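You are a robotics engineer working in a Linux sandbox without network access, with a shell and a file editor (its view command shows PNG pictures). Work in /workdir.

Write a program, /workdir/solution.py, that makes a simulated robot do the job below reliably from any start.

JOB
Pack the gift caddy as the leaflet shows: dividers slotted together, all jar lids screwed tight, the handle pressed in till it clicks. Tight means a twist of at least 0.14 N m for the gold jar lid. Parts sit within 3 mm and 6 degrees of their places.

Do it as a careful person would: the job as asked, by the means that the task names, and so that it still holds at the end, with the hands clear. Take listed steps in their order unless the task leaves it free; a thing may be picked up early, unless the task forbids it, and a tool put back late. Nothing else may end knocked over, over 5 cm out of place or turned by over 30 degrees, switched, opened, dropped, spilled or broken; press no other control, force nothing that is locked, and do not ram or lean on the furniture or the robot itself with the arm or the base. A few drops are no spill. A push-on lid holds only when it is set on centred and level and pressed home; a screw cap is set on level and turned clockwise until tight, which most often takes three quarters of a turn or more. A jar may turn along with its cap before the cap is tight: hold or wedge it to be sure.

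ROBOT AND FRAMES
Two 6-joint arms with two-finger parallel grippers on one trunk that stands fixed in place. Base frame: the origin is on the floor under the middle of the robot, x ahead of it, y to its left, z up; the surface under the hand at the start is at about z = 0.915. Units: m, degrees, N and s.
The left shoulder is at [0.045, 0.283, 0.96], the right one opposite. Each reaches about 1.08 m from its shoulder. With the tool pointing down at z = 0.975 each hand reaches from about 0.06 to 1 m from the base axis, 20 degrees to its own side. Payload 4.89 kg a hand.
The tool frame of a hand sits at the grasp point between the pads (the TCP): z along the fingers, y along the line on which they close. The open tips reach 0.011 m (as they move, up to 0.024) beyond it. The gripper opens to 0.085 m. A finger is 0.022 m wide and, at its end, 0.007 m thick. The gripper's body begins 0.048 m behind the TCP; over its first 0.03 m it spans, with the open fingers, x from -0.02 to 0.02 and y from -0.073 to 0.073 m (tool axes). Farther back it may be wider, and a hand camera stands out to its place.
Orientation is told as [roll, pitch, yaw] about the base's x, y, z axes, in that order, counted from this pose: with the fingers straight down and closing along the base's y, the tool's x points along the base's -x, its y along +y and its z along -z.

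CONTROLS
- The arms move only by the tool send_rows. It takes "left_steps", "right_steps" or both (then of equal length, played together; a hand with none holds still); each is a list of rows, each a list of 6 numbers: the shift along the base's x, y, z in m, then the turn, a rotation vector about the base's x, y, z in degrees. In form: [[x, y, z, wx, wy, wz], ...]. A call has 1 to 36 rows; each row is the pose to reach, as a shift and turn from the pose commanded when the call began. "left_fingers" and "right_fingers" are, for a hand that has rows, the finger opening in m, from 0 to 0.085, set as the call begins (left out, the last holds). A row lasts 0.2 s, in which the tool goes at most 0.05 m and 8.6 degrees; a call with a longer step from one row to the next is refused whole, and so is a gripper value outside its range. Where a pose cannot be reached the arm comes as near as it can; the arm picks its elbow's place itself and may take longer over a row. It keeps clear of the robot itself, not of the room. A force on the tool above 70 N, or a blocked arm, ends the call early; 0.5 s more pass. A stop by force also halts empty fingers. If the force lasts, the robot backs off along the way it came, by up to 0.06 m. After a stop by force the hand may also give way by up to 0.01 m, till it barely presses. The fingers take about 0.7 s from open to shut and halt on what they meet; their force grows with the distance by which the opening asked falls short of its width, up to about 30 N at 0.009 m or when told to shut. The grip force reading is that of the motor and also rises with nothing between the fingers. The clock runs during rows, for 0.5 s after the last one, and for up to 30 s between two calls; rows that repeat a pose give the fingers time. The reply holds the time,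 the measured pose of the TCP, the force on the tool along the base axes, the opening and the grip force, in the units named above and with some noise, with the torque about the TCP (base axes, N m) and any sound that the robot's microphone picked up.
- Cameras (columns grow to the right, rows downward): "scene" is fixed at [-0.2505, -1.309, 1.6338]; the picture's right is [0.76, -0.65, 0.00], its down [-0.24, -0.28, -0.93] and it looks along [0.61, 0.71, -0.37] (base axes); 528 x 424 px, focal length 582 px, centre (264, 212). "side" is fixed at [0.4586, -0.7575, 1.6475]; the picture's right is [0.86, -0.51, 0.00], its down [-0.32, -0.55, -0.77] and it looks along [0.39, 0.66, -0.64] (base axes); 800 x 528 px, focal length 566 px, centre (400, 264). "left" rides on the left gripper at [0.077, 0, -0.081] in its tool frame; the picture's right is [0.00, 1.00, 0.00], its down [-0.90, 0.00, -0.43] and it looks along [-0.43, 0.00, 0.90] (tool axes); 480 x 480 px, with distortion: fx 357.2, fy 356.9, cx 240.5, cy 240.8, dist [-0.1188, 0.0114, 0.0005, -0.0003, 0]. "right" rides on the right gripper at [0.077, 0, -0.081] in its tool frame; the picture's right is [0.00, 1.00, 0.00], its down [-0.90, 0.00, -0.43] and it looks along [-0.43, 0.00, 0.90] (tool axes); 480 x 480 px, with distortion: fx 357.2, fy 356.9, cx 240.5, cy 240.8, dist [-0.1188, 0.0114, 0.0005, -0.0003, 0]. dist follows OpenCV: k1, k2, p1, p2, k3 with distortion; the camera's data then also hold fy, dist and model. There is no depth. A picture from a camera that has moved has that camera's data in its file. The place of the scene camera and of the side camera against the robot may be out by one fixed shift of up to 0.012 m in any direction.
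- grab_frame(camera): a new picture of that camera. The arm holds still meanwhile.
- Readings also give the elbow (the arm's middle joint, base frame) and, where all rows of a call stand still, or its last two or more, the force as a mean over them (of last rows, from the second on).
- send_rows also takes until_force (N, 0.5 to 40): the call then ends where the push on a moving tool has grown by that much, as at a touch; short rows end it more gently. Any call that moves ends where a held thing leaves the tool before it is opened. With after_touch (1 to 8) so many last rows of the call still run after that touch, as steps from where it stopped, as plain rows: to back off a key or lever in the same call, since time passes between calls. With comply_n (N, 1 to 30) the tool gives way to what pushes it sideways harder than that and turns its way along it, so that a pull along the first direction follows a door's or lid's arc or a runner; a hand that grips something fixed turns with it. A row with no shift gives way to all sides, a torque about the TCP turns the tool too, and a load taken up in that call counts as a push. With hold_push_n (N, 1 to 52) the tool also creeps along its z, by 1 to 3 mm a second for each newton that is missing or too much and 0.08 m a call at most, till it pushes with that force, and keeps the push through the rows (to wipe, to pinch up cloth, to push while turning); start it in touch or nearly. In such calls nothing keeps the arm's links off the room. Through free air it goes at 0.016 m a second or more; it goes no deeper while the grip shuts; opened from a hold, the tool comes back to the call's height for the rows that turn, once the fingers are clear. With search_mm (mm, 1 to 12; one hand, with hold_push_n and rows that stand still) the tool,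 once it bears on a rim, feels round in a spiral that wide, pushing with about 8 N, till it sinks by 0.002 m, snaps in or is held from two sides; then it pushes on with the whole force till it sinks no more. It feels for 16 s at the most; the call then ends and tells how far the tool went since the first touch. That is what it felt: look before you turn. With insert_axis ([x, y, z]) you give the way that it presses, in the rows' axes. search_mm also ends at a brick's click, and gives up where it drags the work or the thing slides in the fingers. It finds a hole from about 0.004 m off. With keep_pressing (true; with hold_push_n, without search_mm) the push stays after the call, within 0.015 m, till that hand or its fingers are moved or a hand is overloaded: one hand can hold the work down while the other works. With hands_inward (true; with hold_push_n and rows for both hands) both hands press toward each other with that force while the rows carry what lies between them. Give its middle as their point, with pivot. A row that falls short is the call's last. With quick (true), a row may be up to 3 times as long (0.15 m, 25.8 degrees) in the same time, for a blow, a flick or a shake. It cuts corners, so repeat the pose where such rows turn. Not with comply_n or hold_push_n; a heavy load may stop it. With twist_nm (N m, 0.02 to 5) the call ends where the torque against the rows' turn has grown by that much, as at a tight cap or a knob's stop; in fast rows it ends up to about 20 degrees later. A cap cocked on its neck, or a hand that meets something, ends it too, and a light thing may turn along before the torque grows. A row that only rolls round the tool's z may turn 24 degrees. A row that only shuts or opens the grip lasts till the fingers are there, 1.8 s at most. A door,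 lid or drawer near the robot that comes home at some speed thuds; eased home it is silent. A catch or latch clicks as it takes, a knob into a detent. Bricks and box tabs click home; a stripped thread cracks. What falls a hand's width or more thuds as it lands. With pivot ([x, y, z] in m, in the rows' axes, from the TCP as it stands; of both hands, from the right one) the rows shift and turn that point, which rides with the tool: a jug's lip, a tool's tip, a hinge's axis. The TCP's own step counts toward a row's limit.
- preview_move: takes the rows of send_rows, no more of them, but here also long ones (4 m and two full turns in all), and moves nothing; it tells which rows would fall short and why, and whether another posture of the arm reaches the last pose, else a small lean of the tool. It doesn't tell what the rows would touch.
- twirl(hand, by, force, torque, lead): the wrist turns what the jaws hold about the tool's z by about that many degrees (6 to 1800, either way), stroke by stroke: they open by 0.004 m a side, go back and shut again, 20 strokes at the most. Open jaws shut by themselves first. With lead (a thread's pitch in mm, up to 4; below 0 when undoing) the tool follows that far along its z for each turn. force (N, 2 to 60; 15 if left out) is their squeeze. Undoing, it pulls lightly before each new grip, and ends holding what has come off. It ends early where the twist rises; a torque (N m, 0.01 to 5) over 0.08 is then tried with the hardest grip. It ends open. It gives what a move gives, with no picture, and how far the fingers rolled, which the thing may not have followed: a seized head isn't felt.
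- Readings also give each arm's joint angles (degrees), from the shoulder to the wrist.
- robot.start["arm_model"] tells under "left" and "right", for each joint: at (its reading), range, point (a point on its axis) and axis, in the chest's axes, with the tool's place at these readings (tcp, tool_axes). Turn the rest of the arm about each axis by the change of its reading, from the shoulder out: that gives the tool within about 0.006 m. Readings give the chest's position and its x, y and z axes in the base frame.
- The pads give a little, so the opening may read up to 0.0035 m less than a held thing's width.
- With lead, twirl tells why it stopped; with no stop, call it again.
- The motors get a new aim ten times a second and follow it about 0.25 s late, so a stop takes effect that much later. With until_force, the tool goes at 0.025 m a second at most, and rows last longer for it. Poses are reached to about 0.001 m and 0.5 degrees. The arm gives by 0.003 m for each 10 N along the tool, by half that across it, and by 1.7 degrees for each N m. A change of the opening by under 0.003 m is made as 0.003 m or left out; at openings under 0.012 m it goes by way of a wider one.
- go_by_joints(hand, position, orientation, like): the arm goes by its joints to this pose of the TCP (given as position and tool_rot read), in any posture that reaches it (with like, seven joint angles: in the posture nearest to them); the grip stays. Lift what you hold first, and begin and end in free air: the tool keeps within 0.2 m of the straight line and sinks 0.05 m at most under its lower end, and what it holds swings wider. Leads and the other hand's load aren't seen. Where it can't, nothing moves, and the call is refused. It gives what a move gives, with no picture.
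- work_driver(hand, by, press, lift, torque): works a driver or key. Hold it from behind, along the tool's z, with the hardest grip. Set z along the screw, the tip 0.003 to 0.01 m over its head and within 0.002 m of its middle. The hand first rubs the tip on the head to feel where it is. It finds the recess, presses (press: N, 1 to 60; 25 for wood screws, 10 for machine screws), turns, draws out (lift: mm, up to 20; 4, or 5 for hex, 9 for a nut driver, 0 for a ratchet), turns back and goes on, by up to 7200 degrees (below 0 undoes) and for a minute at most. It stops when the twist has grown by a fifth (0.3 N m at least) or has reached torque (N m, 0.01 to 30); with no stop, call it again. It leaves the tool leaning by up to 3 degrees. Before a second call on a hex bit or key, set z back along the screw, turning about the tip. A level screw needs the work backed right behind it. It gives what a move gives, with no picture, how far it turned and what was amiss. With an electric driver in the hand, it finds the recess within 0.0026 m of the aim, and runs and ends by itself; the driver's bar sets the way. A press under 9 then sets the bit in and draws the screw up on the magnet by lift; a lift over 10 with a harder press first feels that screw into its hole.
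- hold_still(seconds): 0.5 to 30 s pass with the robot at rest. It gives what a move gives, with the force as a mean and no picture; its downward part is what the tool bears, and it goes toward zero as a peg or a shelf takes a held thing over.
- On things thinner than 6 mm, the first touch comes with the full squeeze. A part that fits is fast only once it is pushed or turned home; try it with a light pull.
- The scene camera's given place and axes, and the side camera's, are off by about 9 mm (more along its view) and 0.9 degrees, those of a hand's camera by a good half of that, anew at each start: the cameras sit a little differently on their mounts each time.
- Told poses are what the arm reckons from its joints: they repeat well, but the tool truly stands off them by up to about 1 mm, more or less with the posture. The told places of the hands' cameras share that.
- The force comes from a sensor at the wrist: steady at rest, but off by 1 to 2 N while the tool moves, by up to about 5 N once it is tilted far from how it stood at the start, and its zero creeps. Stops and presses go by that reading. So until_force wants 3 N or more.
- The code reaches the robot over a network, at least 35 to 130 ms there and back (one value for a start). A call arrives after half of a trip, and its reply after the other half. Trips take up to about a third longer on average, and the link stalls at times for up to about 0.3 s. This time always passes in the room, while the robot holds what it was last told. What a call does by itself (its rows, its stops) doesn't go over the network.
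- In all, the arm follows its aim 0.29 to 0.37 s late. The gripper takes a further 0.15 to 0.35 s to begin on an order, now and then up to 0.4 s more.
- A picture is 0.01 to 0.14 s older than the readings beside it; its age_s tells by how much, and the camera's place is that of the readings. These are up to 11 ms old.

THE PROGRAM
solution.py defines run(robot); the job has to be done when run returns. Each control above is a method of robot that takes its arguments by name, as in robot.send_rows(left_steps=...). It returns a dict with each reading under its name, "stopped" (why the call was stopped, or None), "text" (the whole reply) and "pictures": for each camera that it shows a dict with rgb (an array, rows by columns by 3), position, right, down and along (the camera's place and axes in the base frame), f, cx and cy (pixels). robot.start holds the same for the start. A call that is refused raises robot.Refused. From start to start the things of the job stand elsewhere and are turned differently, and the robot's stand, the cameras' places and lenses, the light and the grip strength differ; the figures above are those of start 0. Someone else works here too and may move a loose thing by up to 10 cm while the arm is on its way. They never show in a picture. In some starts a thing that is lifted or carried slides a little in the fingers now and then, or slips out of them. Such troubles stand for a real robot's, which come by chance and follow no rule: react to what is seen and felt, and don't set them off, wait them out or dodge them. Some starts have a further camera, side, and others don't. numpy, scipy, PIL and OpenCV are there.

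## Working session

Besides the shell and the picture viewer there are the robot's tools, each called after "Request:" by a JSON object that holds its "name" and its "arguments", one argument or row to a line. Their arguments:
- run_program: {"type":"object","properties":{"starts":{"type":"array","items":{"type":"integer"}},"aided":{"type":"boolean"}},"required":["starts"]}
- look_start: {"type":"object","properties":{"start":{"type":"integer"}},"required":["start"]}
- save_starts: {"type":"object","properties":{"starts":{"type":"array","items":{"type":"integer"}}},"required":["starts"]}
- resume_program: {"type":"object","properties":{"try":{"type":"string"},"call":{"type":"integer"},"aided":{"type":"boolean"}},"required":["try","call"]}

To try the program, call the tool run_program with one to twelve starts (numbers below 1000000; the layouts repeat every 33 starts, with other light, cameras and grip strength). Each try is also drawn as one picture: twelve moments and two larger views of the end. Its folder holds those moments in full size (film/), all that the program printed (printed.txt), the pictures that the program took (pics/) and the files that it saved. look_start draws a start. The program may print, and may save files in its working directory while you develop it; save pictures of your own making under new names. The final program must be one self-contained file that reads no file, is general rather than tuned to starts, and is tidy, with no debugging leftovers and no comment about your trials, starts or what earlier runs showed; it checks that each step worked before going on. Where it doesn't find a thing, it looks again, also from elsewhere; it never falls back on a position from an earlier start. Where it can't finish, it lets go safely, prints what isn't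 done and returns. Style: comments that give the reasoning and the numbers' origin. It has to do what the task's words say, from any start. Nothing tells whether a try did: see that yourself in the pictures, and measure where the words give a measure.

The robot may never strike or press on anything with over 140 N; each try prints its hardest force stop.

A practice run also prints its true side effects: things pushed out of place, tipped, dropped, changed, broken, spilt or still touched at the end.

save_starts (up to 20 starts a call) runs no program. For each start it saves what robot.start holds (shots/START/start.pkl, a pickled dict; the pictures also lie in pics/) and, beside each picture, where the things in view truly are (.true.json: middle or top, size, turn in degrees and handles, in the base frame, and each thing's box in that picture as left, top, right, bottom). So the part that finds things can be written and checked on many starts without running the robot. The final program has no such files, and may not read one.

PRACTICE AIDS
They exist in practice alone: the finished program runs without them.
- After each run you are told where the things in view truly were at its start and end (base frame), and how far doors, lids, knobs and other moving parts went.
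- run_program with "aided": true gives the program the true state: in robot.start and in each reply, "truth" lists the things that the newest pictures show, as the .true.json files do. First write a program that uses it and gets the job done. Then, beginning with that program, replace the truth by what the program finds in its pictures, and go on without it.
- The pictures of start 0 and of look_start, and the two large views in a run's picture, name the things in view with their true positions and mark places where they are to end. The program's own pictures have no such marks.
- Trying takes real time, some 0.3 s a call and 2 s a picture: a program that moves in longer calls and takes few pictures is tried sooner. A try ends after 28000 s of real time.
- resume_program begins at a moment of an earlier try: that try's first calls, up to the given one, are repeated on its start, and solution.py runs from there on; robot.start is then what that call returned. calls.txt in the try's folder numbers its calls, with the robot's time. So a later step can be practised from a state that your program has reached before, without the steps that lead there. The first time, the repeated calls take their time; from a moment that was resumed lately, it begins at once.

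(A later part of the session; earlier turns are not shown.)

Request:
{"name": "run_program", "arguments": {
  "starts": [0],
  "aided": true
}}

```text
start 0: the program ran to its end; ended at 48 s after 41 calls; force stops 0; side effects: none; picture: runs/004_start0/film.png
truly, at the start (base frame, m): pine gift caddy middle [0.733, 0.084, 0.983], turned -172.0 degrees; long card divider middle [0.884, 0.473, 0.945], turned -81.0 degrees; short card divider middle [0.814, 0.533, 0.945], turned -81.0 degrees; short card divider middle [0.76, 0.524, 0.945], turned -81.0 degrees; short card divider middle [0.705, 0.515, 0.945], turned -81.0 degrees; strawberry jam jar middle [0.853, -0.345, 0.957], turned -85.0 degrees; apricot jam jar middle [0.841, -0.206, 0.957], turned -85.0 degrees; blueberry jam jar middle [0.85, -0.443, 0.957], turned 177.0 degrees; mint jelly jar middle [0.847, -0.276, 0.957], turned -85.0 degrees; maple syrup bottle middle [0.92, -0.234, 0.97], turned -85.0 degrees; blue tea tin middle [0.766, 0.378, 0.962], turned -81.0 degrees; teal cocoa tin middle [0.841, 0.39, 0.962], turned -81.0 degrees; honey bottle middle [0.917, -0.4, 0.97], turned 97.0 degrees; gold jar lid middle [0.769, -0.212, 0.93], turned -85.0 degrees; gold jar lid middle [0.775, -0.282, 0.93], turned -85.0 degrees; gold jar lid middle [0.781, -0.352, 0.93], turned -85.0 degrees
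truly, at the end (base frame, m): pine gift caddy middle [0.684, 0.109, 0.983], turned -161.0 degrees; long card divider middle [0.884, 0.473, 0.945], turned -81.0 degrees; short card divider middle [0.814, 0.533, 0.945], turned -81.0 degrees; short card divider middle [0.76, 0.524, 0.945], turned -81.0 degrees; short card divider middle [0.705, 0.515, 0.945], turned -81.0 degrees; strawberry jam jar middle [0.853, -0.345, 0.957], turned -85.0 degrees; apricot jam jar middle [0.841, -0.206, 0.957], turned -85.0 degrees; blueberry jam jar middle [0.85, -0.443, 0.957], turned 177.0 degrees; mint jelly jar middle [0.847, -0.276, 0.957], turned -85.0 degrees; maple syrup bottle middle [0.921, -0.232, 0.97], turned -83.0 degrees; blue tea tin middle [0.766, 0.378, 0.962], turned -81.0 degrees; teal cocoa tin middle [0.841, 0.39, 0.962], turned -81.0 degrees; honey bottle middle [0.917, -0.4, 0.97], turned 97.0 degrees; gold jar lid middle [0.769, -0.212, 0.93], turned -85.0 degrees; gold jar lid middle [0.775, -0.282, 0.93], turned -85.0 degrees; gold jar lid middle [0.781, -0.352, 0.93], turned -85.0 degrees
51 0.0 stop None []
left t 12.4 want [ 0.9824 -0.02    1.2018] pos [0.9389, 0.0445, 1.1367] [-0.3, -30.8, -0.1] F [0.7, -1.3, 1.3] T [0.11, 0.21, 0.07] w 0.0851 0.1 stop None []
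left t 14.2 want [ 0.9224 -0.02    1.0818] pos [0.8789, 0.0449, 1.0297] [1.4, -30.7, -1.6] F [8.2, -3.7, 21.6] T [1.18, 0.81, -0.28] w 0.0867 1.9 stop None []
left t 17.0 want [0.65 0.2  1.25] pos [0.6067, 0.2645, 1.185] [-0.3, -1.1, -0.1] F [0.6, -0.9, 0.5] T [0.12, 0.09, -0.01] w 0.0851 0.1 stop None []
left t 18.9 want [0.766  0.084  1.1641] pos [0.7228, 0.1485, 1.0991] [-0.5, 24.0, -0.3] F [0.5, 0.5, 0.0] T [-0.05, 0.07, 0.02] w 0.0851 0.0 stop None []
left t 22.3 want [0.733  0.0406 1.1218] pos [0.6902, 0.1055, 1.0575] [-0.3, -0.7, 90.0] F [1.1, 0.3, -0.1] T [-0.04, 0.15, 0.0] w 0.0851 0.0 stop None []
left t 25.6 want [0.6896 0.084  1.1218] pos [0.6466, 0.1485, 1.057] [-0.3, -1.0, 0.1] F [0.0, -0.3, -0.4] T [0.03, 0.01, -0.01] w 0.0851 0.1 stop None []
left t 29.0 want [0.733  0.1274 1.1218] pos [0.6898, 0.1916, 1.057] [-0.5, -1.0, -90.3] F [0.5, -0.7, 0.5] T [0.07, 0.08, -0.04] w 0.0851 0.1 stop None []
left t 32.4 want [0.65 0.4  1.25] pos [0.6065, 0.4642, 1.1854] [-0.5, -1.0, -0.1] F [0.9, -1.1, 0.5] T [0.15, 0.13, -0.02] w 0.0851 0.0 stop None []
left t 34.1 want [0.738  0.48   1.1399] pos [0.6948, 0.5445, 1.0751] [-0.5, -1.0, -0.2] F [0.9, -0.5, 0.1] T [0.06, 0.14, -0.03] w 0.0851 0.1 stop None []
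left t 35.7 want [0.8061 0.48   1.1462] pos [0.7631, 0.545, 1.0812] [0.0, 18.9, -0.1] F [0.2, 0.0, -0.8] T [0.02, 0.07, -0.02] w 0.0851 0.0 stop None []
left t 37.9 want [0.6775 0.52   1.0405] pos [0.6338, 0.5841, 0.9758] [-0.5, -20.9, -0.1] F [1.4, -1.9, 0.8] T [0.24, 0.24, 0.08] w 0.0851 0.1 stop None []
left t 39.5 want [0.7931 0.48   1.0819] pos [0.7497, 0.544, 1.0174] [-0.1, -16.0, -0.1] F [0.5, -0.9, 0.5] T [0.08, 0.11, 0.01] w 0.0851 0.0 stop None []
right t 41.8 want [ 0.7951 -0.33    1.167 ] pos [0.795, -0.3297, 1.1666] [0.0, 0.0, -0.1] F [0.5, -0.4, 0.2] T [0.04, 0.07, -0.01] w 0.0851 0.1 stop None []
right t 43.0 want [ 0.8535 -0.33    1.1764] pos [0.817, -0.3302, 1.1701] [0.1, 5.5, -0.1] F [1.1, -0.6, 0.1] T [0.06, 0.17, -0.03] w 0.0851 0.1 stop None []
right t 45.0 want [ 0.9538 -0.2     1.0265] pos [0.9168, -0.1998, 1.0205] [-0.2, -19.1, -0.1] F [0.0, -1.5, 1.9] T [0.15, 0.02, 0.05] w 0.0851 0.5 stop None []
right t 47.4 want [ 0.7622 -0.42    1.0628] pos [0.7251, -0.4203, 1.0571] [-0.1, -19.5, 0.0] F [-0.2, -0.3, 1.3] T [0.05, 0.0, 0.0] w 0.0851 0.0 stop None []
```

```bash
cd /workdir; ls runs/004_start0 runs/004_start0/pics; head -c 7000 runs/004_start0/printed.txt | cut -c1-600; cat runs/004_start0/calls.txt | head -20
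```

```text
runs/004_start0:
calls.txt
film
film.png
pics
printed.txt
solution.py
v_cad0.pkl
v_cad1.pkl
v_cad2.pkl
v_cad3.pkl
v_div0.pkl
v_div1.pkl
v_div2.pkl
v_div3.pkl
v_leaf0.pkl
v_leaf00.pkl
v_leaf01.pkl
v_leaf10.pkl
v_leaf11.pkl
v_leaf20.pkl
v_leaf21.pkl
v_tray0.pkl
v_tray1.pkl
v_tray2.pkl
v_tray3.pkl

runs/004_start0/pics:
000_left.json
000_left.png
000_right.json
000_right.png
000_scene.json
000_scene.png
000_side.json
000_side.png
003_left.json
003_left.png
006_left.json
006_left.png
008_left.json
008_left.png
010_left.json
010_left.png
013_left.json
013_left.png
015_left.json
015_left.png
017_left.json
017_left.png
021_left.json
021_left.png
024_left.json
024_left.png
026_left.json
026_left.png
029_left.json
029_left.png
033_left.json
033_left.png
035_left.json
035_left.png
037_left.json
037_left.png
040_left.json
040_left.png
042_right.json
042_right.png
044_right.json
044_right.png
047_right.json
047_right.png
049_right.json
049_right.png
/workdir/runs/004_start0 True ['Refused', 'start']
[{'name': 'pine gift caddy', 'centre': [0.733, 0.084, 0.983], 'size': [0.258, 0.134, 0.136], 'yaw': -172.0, 'tilt': 0, 'foot_top_z': [0.915, 1.051]}, {'name': 'long card divider', 'centre': [0.884, 0.473, 0.945], 'size': [0.238, 0.003, 0.042], 'yaw': -81.0, 'tilt': 0, 'foot_top_z': [0.924, 0.966]}, {'name': 'short card divider', 'centre': [0.814, 0.533, 0.945], 'size': [0.118, 0.003, 0.042], 'yaw': -81.0, 'tilt': 0, 'foot_top_z': [0.924, 0.966]}, {'name': 'short card divider', 'centre': [0.76, 0.524, 0.945], 'size': [0.118, 0.003, 0.042], 'yaw': -81.0, 'tilt': 0, 'foot_top_z': [0.924, 0.966]},
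left t 1.3 want [0.6  0.2  1.25] pos [0.5995, 0.2003, 1.2501] [0.0, 0.0, 0.0] F [-0.3, -0.3, 0.3] T [0.04, -0.05, -0.02] w 0.0851 0.0 stop None []
t: 1.3
left_position: [0.5995, 0.2003, 1.2501]
left_tool_rot: [0.0, 0.0, 0.0]
left_wrist_force: [-0.3, -0.3, 0.3]
left_ft_torque: [0.04, -0.05, -0.02]
left_width: 0.0851
left_gripper_force: 0.0
left_joint angles: [8.9, 12.6, 0.0, 60.0, 72.6, 90.0, 8.8]
left_elbow: [0.1509, 0.3991, 1.3751]
right_position: [0.4975, -0.2586, 1.2196]
right_tool_rot: [0.0, 0.0, -0.1]
right_wrist_force: [-0.2, -0.7, -0.2]
right_ft_torque: [0.11, -0.02, -0.01]
right_width: 0.0851
right_gripper_force: 0.0
right_joint angles: [3.5, -5.1, 0.0, 83.5, 78.5, 90.0, 3.7]
right_elbow: [0.0219, -0.4148, 1.383]
left joints allow a turn about the tool's z of: [180.0, -160.0]
chest position: [0.0, 0.0, 0.9602]
chest axes: [[1.0, -0.0001, 0.0], [0.0001, 1.0, 0.0], [0.0, 0.0, 1.0]]
left t 3.2 want [0.7963 0.11   1.2053] pos [0.7956, 0.1102, 1.2052] [0.0, -34.8, 0.2] F [0.3, -1.2, 0.8] T [0.09, 0.1, 0.09] w 0.0851 0.0 stop None []
taken dict_keys(['stopped', 'text', 'taken', 'truth', 'pictures'])
left t 5.4 want [0.9824 0.24   1.2018] pos [0.9727, 0.2354, 1.2008] [-0.1, -30.6, 0.2] F [0.9, -1.1, 1.5] T [0.09, 0.25, 0.04] w 0.0851 0.1 stop None []
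left t 7.2 want [0.9224 0.24   1.0818] pos [0.912, 0.2351, 1.0812] [-0.1, -30.7, 0.2] F [0.7, -1.8, 1.3] T [0.19, 0.22, 0.11] w 0.0851 0.0 stop None []
left t 8.8 want [0.9824 0.11   1.2018] pos [0.9576, 0.134, 1.1736] [-0.1, -30.8, 0.2] F [0.2, -1.7, 0.4] T [0.14, 0.09, 0.1] w 0.0851 0.0 stop None []
left t 10.6 want [0.9224 0.11   1.0818] pos [0.8978, 0.1344, 1.0538] [-0.1, -30.7, 0.2] F [1.1, -0.7, 1.4] T [0.05, 0.26, 0.05] w 0.0851 0.0 stop None []
left t 12.4 want [ 0.9824 -0.02    1.2018] pos [0.9389, 0.0445, 1.1367] [-0.3, -30.8, -0.1] F [0.7, -1.3, 1.3] T [0.11, 0.21, 0.07] w 0.0851 0.1 stop None []
left t 14.2 want [ 0.9224 -0.02    1.0818] pos [0.8789, 0.0449, 1.0297] [1.4, -30.7, -1.6] F [8.2, -3.7, 21.6] T [1.18, 0.81, -0.28] w 0.0867 1.9 stop None []
left t 17.0 want [0.65 0.2  1.25] pos [0.6067, 0.2645, 1.185] [-0.3, -1.1, -0.1] F [0.6, -0.9, 0.5] T [0.12, 0.09, -0.01] w 0.0851 0.1 stop None []
left t 18.9 want [0.766  0.084  1.1641] pos [0.7228, 0.1485, 1.0991] [-0.5, 24.0, -0.3] F [0.5, 0.5, 0.0] T [-0.05, 0.07, 0.02] w 0.0851 0.0 stop None []
left t 22.3 want [0.733  0.0406 1.1218] pos [0.6902, 0.1055, 1.0575] [-0.3, -0.7, 90.0] F [1.1, 0.3, -0.1] T [-0.04, 0.15, 0.0] w 0.0851 0.0 stop None []
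left t 25.6 want [0.6896 0.084  1.1218] pos [0.6466, 0.1485, 1.057] [-0.3, -1.0, 0.1] F [0.0, -0.3, -0.4] T [0.03, 0.01, -0.01] w 0.0851 0.1 stop None []
left t 29.0 want [0.733  0.1274 1.1218] pos [0.6898, 0.1916, 1.057] [-0.5, -1.0, -90.3] F [0.5, -0.7, 0.5] T [0.07, 0.08, -0.04] w 0.0851 0.1 stop None []
left t 32.4 want [0.65 0.4  1.25] pos [0.6065, 0.4642, 1.1854] [-0.5, -1.0, -0.1] F [0.9, -1.1, 0.5] T [0.15, 0.13, -0.02] w 0.0851 0.0 stop None []
left t 34.1 want [0.738  0.48   1.1399] pos [0.6948, 0.5445, 1.0751] [-0.5, -1.0, -0.2] F [0.9, -0.5, 0.1] T [0.06, 0.14, -0.03] w 0.0851 0.1 stop None []
left t 35.7 want [0.8061 0.48   1.1462] pos [0.7631, 0.545, 1.0812] [0.0, 18.9, -0.1] F [0.2, 0.0, -0.8] T [0.02, 0.07, -0.02] w 0.0851 0.0 stop None []
left t 37.9 want [0.6775 0.52   1.0405] pos [0.6338, 0.5841, 0.9758] [-0.5, -20.9, -0.1] F [1.4, -1.9, 0.8] T [0.24, 0.24, 0.08] w 0.0851 0.1 stop None []
left t 39.5 want [0.7931 0.48   1.0819] pos [0.7497, 0.544, 1.0174] [-0.1, -16.0, -0.1] F [0.5, -0.9, 0.5] T [0.08, 0.11, 0.01] w 0.0851 0.0 stop None []
right t 41.8 want [ 0.7951 -0.33    1.167 ] pos [0.795, -0.3297, 1.1666] [0.0, 0.0, -0.1] F [0.5, -0.4, 0.2] T [0.04, 0.07, -0.01] w 0.0851 0.1 stop None []
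right t 43.0 want [ 0.8535 -0.33    1.1764] pos [0.817, -0.3302, 1.1701] [0.1, 5.5, -0.1] F [1.1, -0.6, 0.1] T [0.06, 0.17, -0.03] w 0.0851 0.1 stop None []
right t 45.0 want [ 0.9538 -0.2     1.0265] pos [0.9168, -0.1998, 1.0205] [-0.2, -19.1, -0.1] F [0.0, -1.5, 1.9] T [0.15, 0.02, 0.05] w 0.0851 0.5 stop None []
right t 47.4 want [ 0.7622 -0.42    1.0628] pos [0.7251, -0.4203, 1.0571] [-0.1, -19.5, 0.0] F [-0.2, -0.3, 1.3] T [0.05, 0.0, 0.0] w 0.0851 0.0 stop None []
1 1.3 s send_rows
2 3.2 s send_rows
3 3.3 s grab_frame
4 5.4 s send_rows
5 5.5 s grab_frame
6 7.2 s send_rows
7 7.3 s grab_frame
8 8.8 s send_rows
9 8.9 s grab_frame
10 10.6 s send_rows
11 10.7 s grab_frame
12 12.4 s send_rows
13 12.5 s grab_frame
14 14.2 s send_rows
15 14.2 s grab_frame
16 17.0 s send_rows
17 18.9 s send_rows
18 18.9 s grab_frame
19 22.3 s send_rows
20 22.3 s grab_frame
```

```bash
cd /workdir; cat > tmp/mont.py <<'E'
import sys,pickle,cv2,numpy as np
# usage: mont.py out scale cols files...
out=sys.argv[1]; sc=float(sys.argv[2]); cols=int(sys.argv[3]); ims=[]
for f in sys.argv[4:]:
    if f.endswith('pkl'):
        r=pickle.load(open(f,'rb')); p=list(r['pictures'].values())[0]; im=p['rgb'][:,:,::-1]
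    else: im=cv2.imread(f)
    if im.shape[0]==480 and im.shape[1]==480 and 'norot' not in out: im=im[::-1,::-1]
    im=cv2.resize(np.ascontiguousarray(im),None,fx=sc,fy=sc,interpolation=cv2.INTER_CUBIC)
    cv2.putText(im,f.split('/')[-1],(5,15),0,0.5,(0,255,255),1)
    ims.append(im)
H=max(i.shape[0] for i in ims); W=max(i.shape[1] for i in ims)
ims=[cv2.copyMakeBorder(i,0,H-i.shape[0],0,W-i.shape[1],cv2.BORDER_CONSTANT) for i in ims]
while len(ims)%cols: ims.append(ims[0]*0)
cv2.imwrite(out,np.vstack([np.hstack(ims[i:i+cols]) for i in range(0,len(ims),cols)]))
E
R=runs/004_start0; python3 tmp/mont.py tmp/a.png 1.7 2 $R/v_leaf{0,00,01,10}.pkl;python3 tmp/mont.py tmp/b.png 1.7 2 $R/v_leaf{11,20,21}.pkl $R/v_cad0.pkl
```

```text
(no output)
```

View /workdir/tmp/a.png

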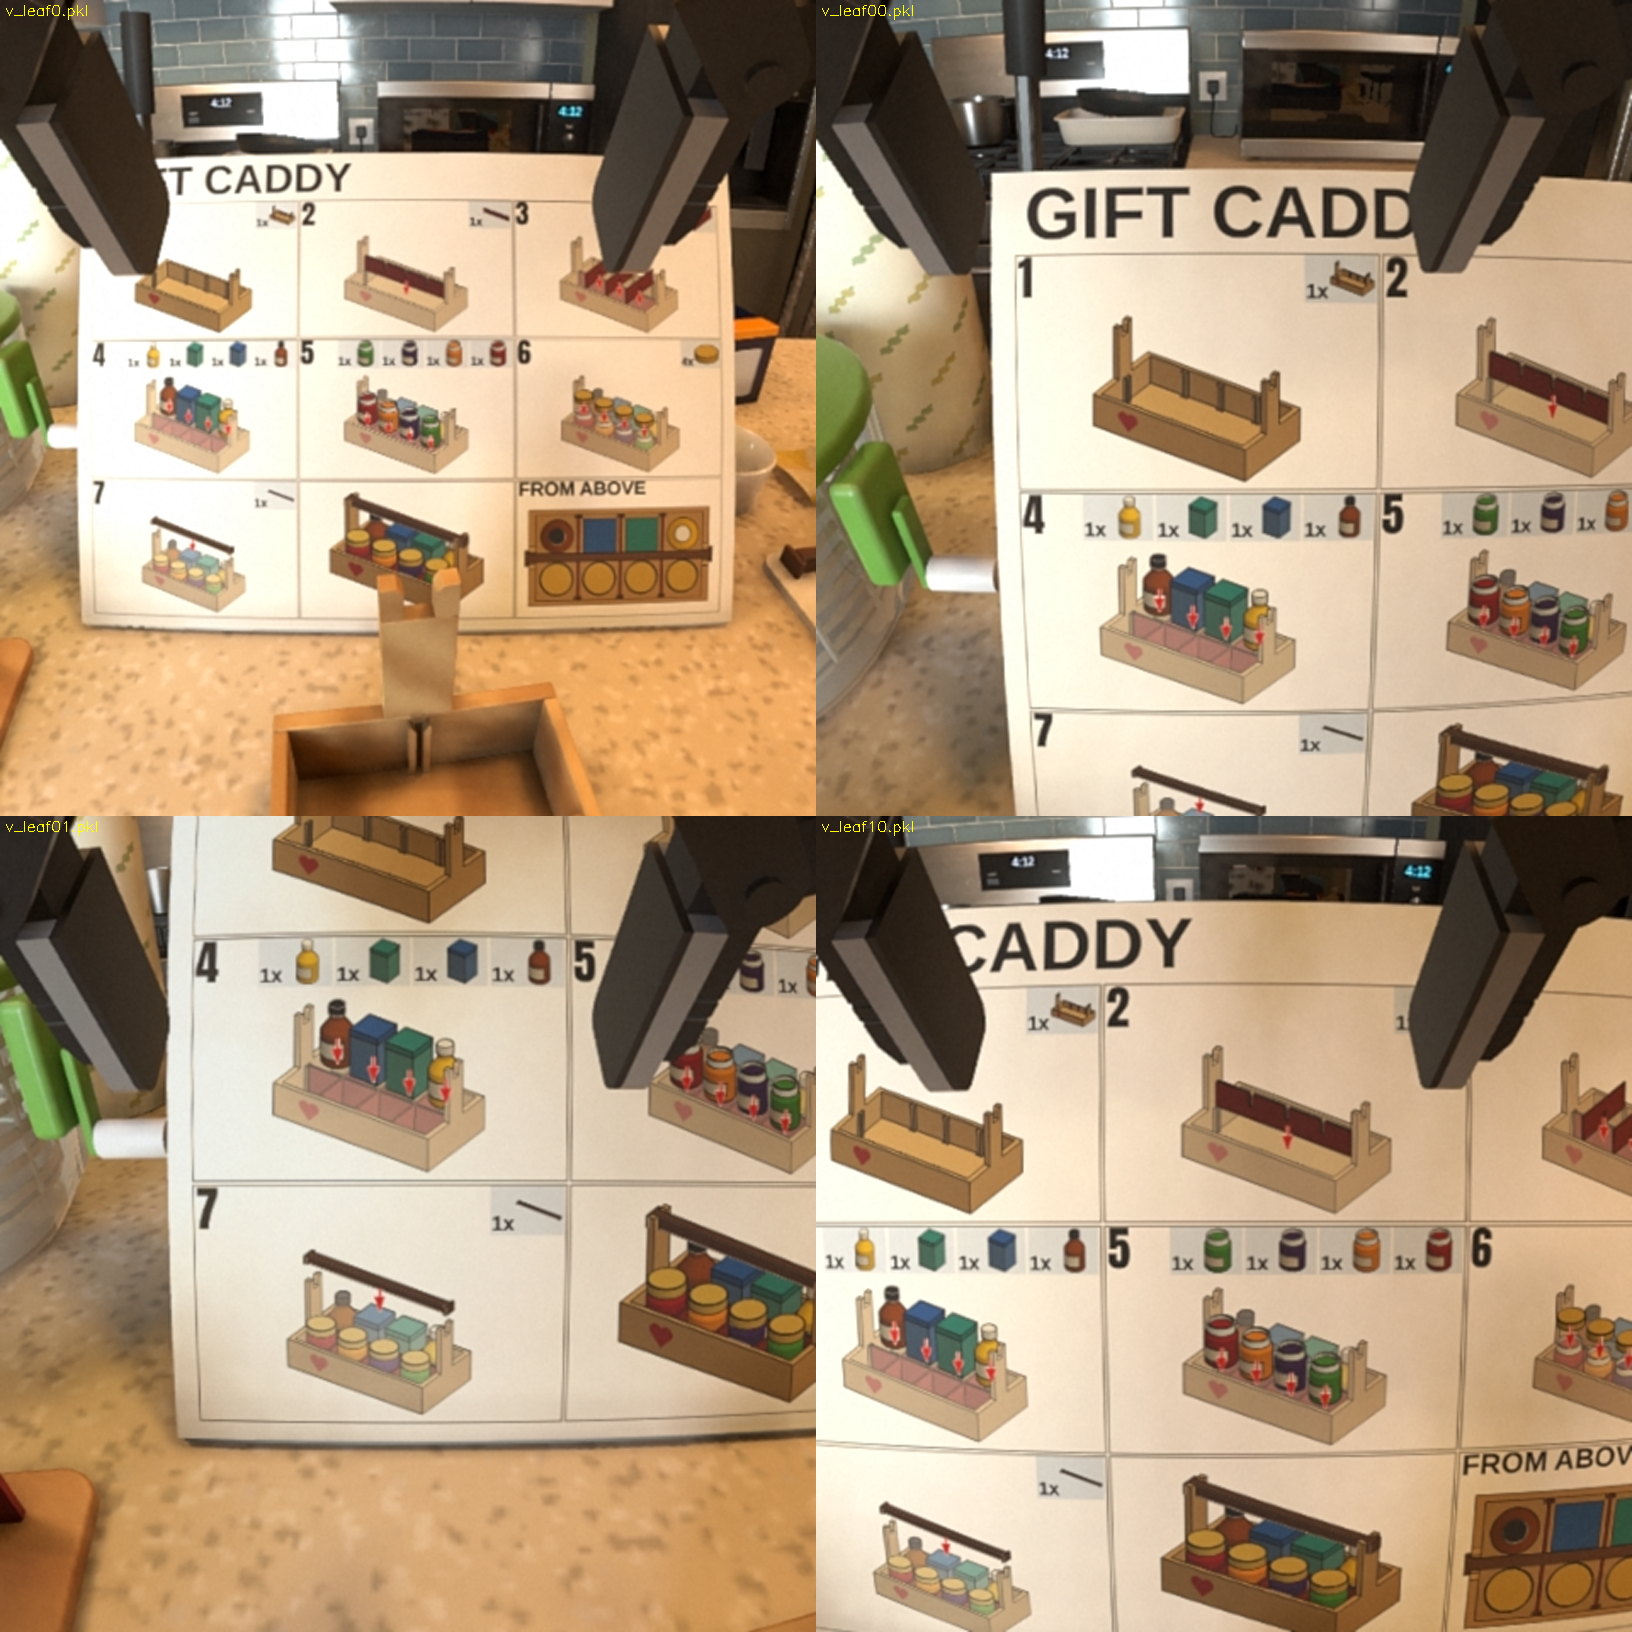

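View /workdir/tmp/b.png

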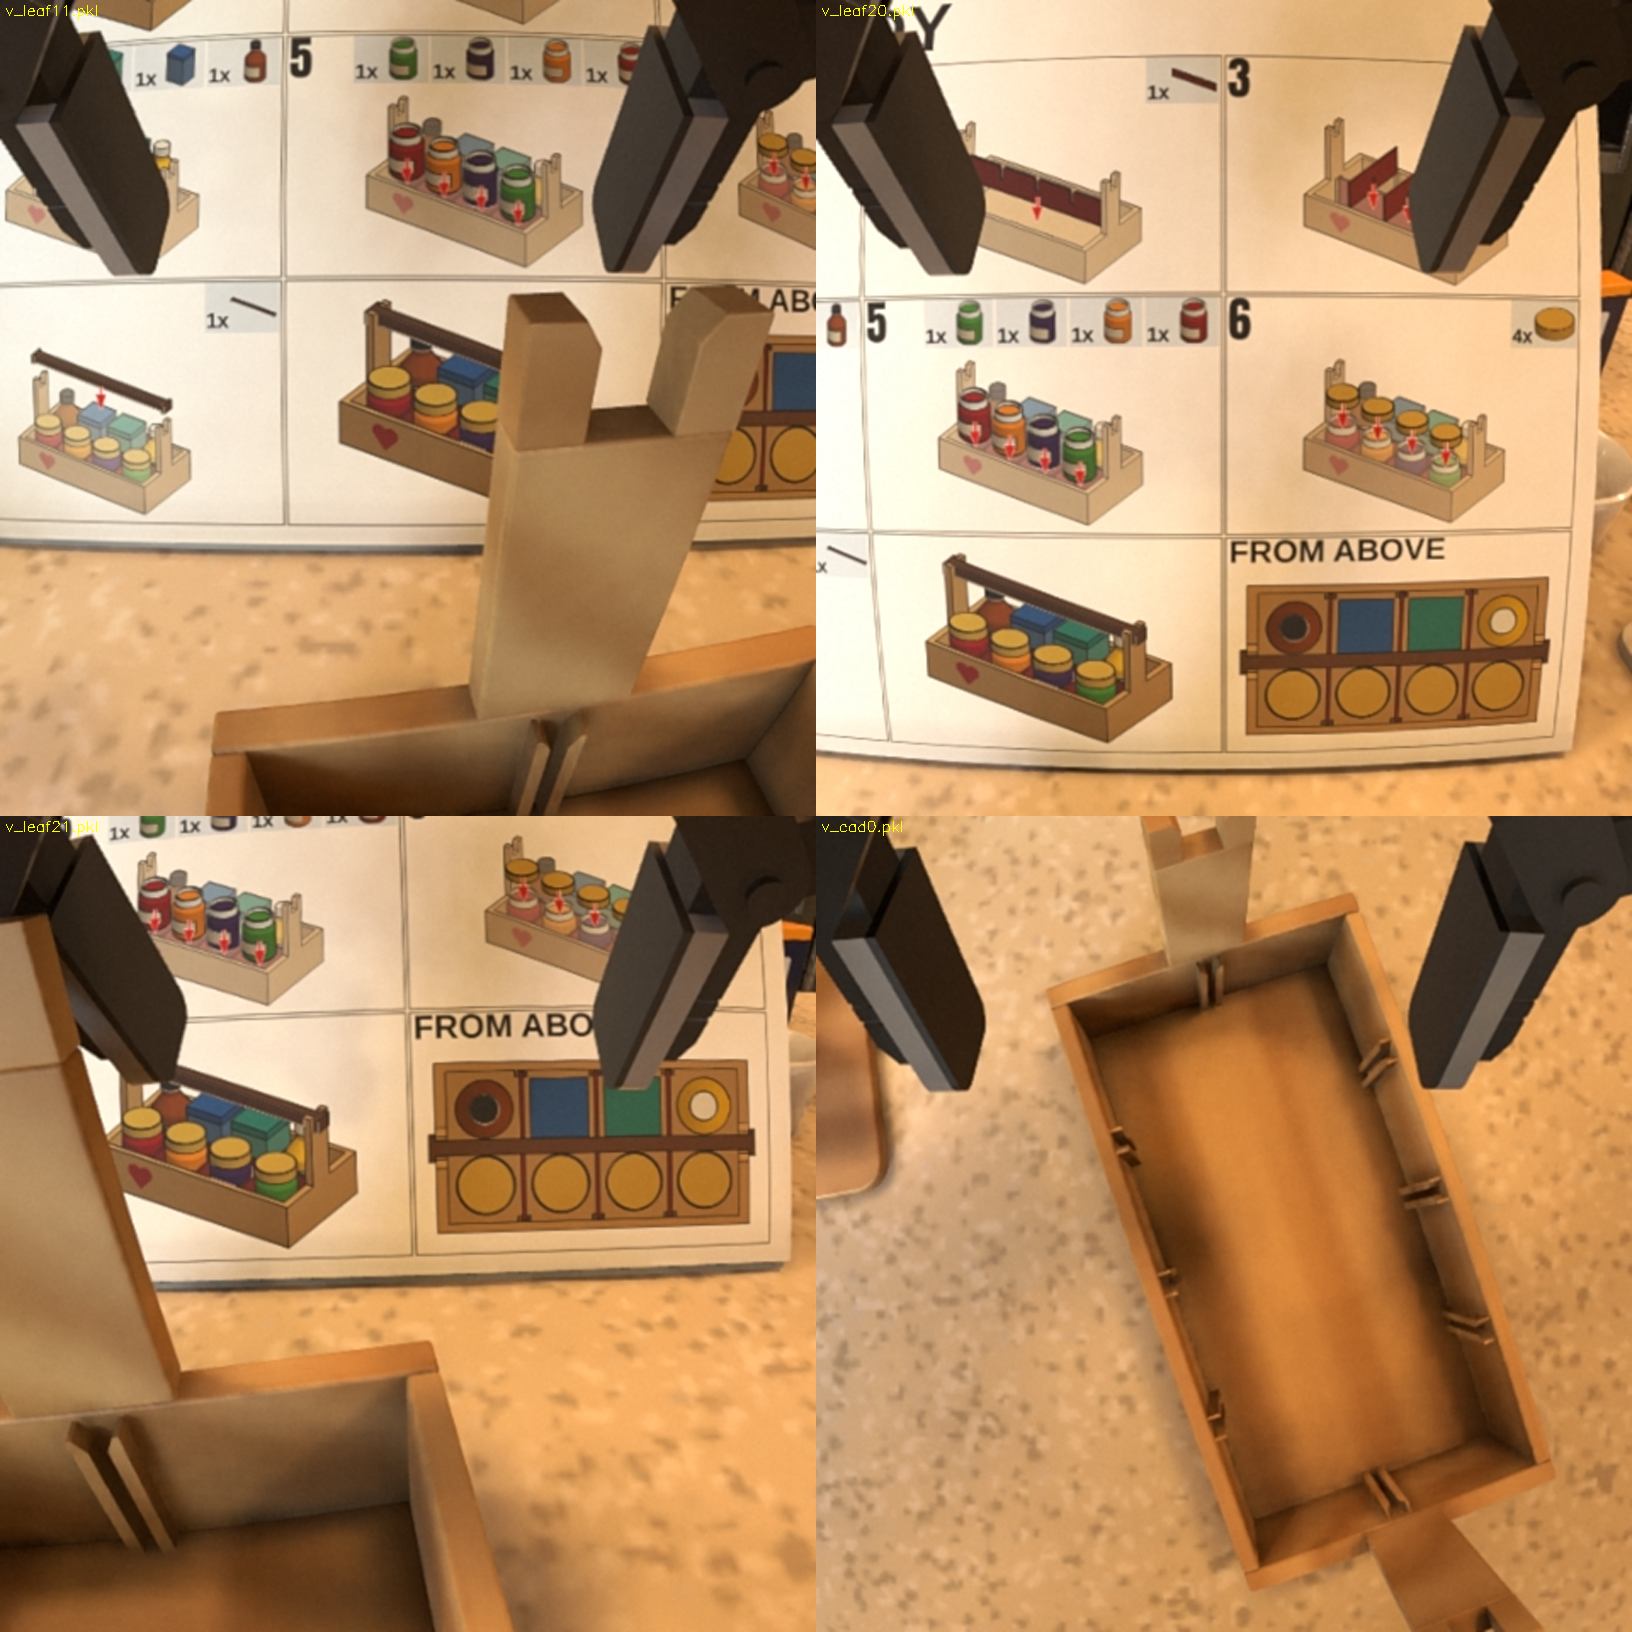

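```bash
cd /workdir; R=runs/004_start0; python3 tmp/mont.py tmp/a.png 1.7 2 $R/v_div{0,1,2,3}.pkl;python3 tmp/mont.py tmp/b.png 1.7 2 $R/v_tray{0,1,2,3}.pkl; python3 tmp/mont.py tmp/c.png 1.7 2 $R/v_cad{1,2,3}.pkl
```

```text
(no output)
```

View /workdir/tmp/a.png

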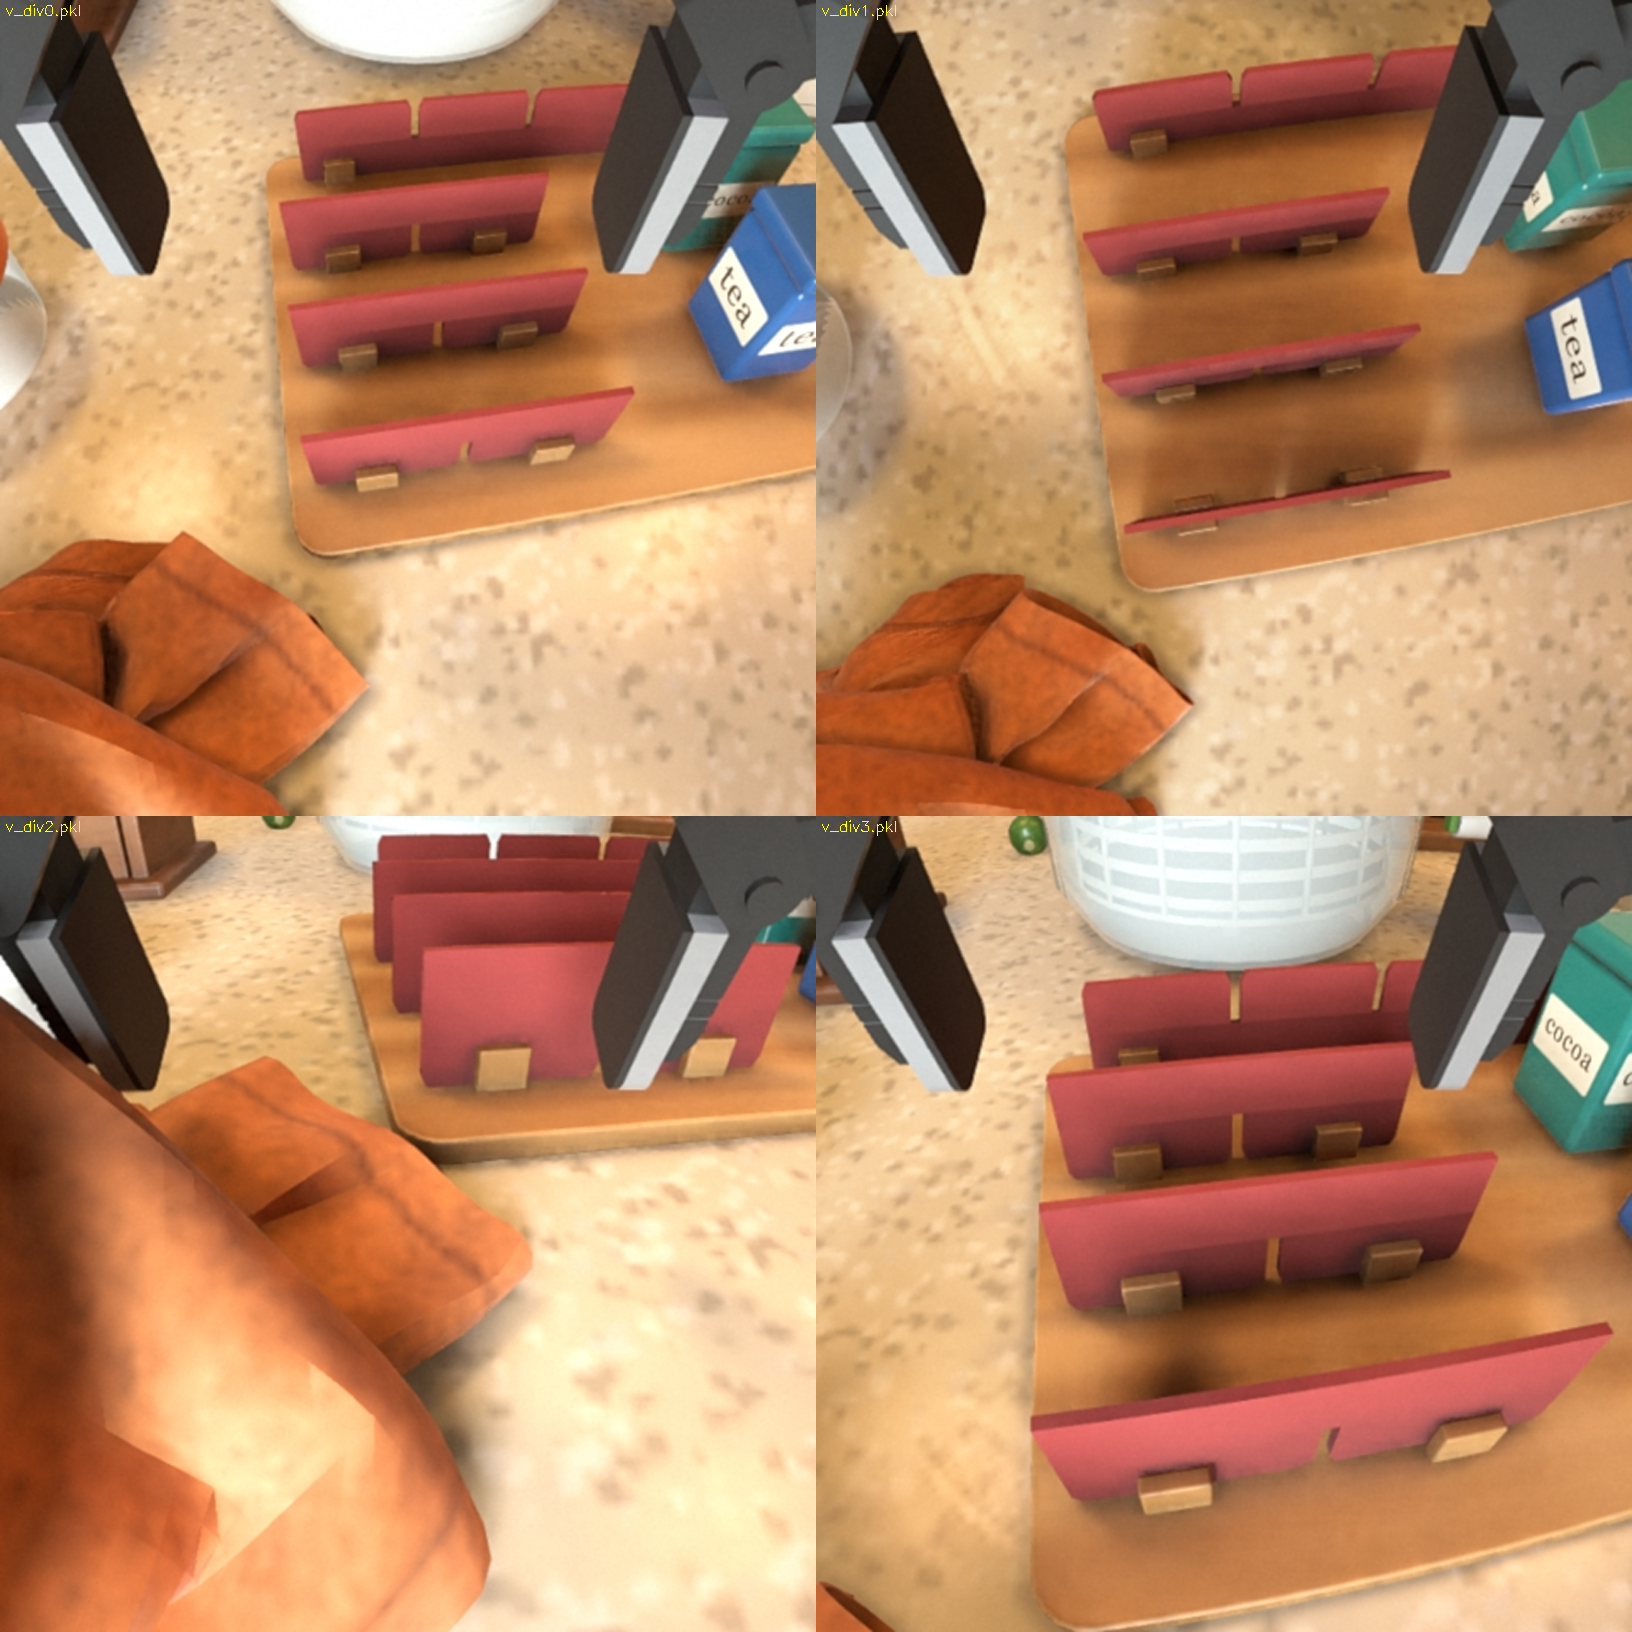

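View /workdir/tmp/b.png

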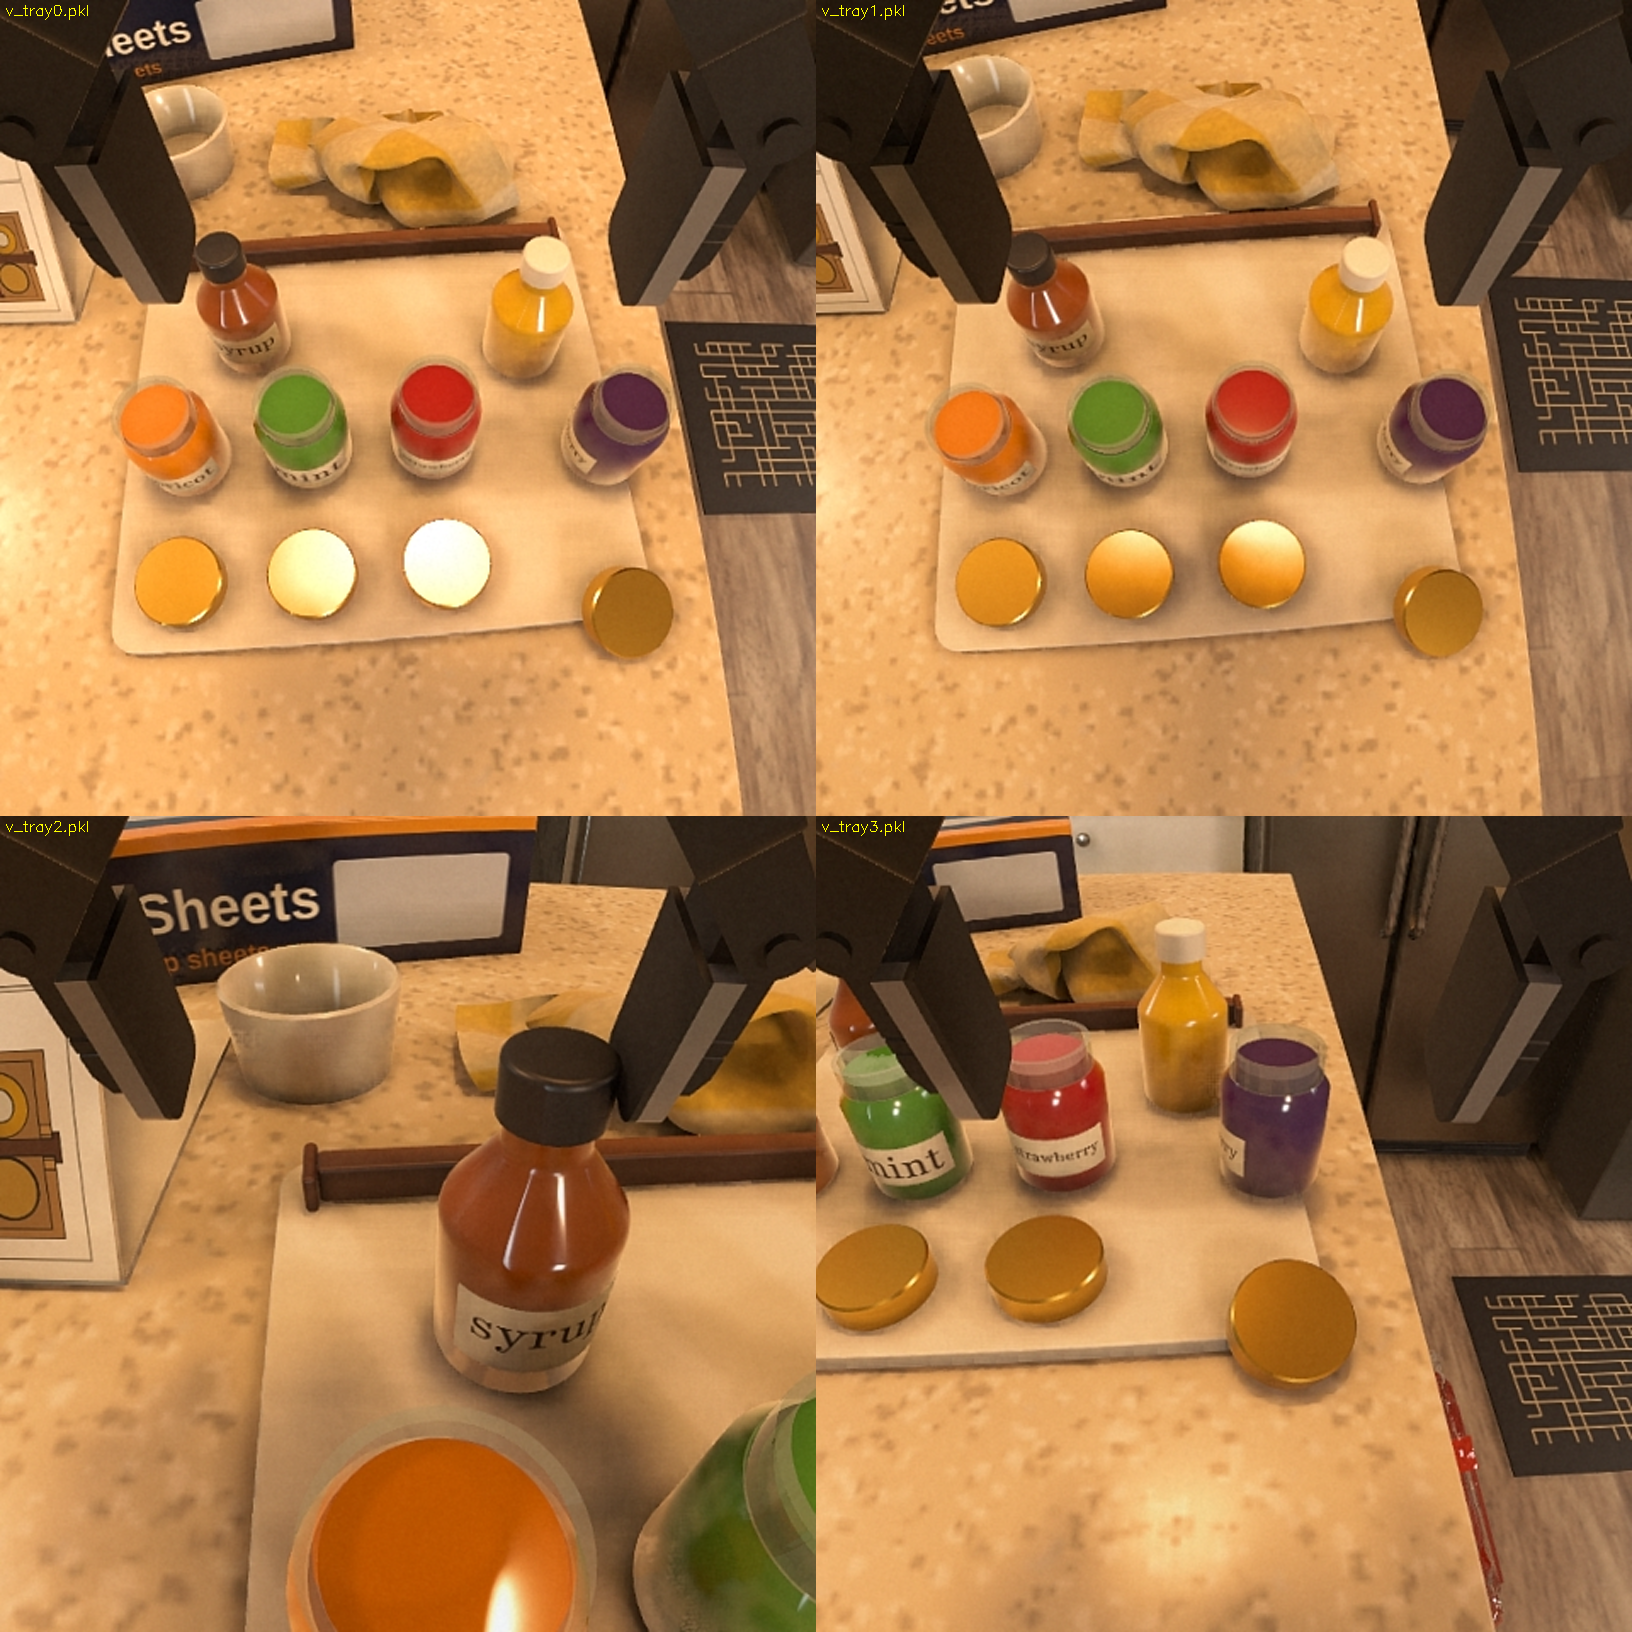

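```bash
cd /workdir; cat > tmp/rect.py <<'E'
import pickle,json,cv2,numpy as np
def proj(p,P):
    d=P-p['position']; z=d@p['along']; return np.stack([p['cx']+p['f']*(d@p['right'])/z,p['cy']+p['f']*(d@p['down'])/z],-1).astype(np.float32)
tiles=[];tr=[]
for s in range(33):
    st=pickle.load(open(f'shots/{s}/start.pkl','rb')); p=st['pictures']['side']
    th=json.load(open(f'shots/{s}/pics/000_side.true.json'))['things']+json.load(open(f'shots/{s}/pics/000_scene.true.json'))['things']
    T={t['name']:t for t in th}
    ym=(T['long card divider']['centre'][1]+T['mint jelly jar']['centre'][1])/2
    u,v=np.meshgrid(np.linspace(0.17,-0.30,300),np.linspace(0.22,-0.01,150))
    P=np.stack([0.945+v*0.42,ym+u+0.03,0.915+v*0.907],-1); m=proj(p,P)
    t=cv2.remap(p['rgb'][:,:,::-1],m[...,0],m[...,1],cv2.INTER_CUBIC); cv2.putText(t,str(s),(3,15),0,.5,(0,0,255),2); tiles.append(t)
tiles+=[tiles[0]*0]*2
cv2.imwrite('tmp/a.png',np.vstack([np.hstack(tiles[i:i+5]) for i in range(0,35,5)]))
E
python3 tmp/rect.py
```

```text
(no output)
```

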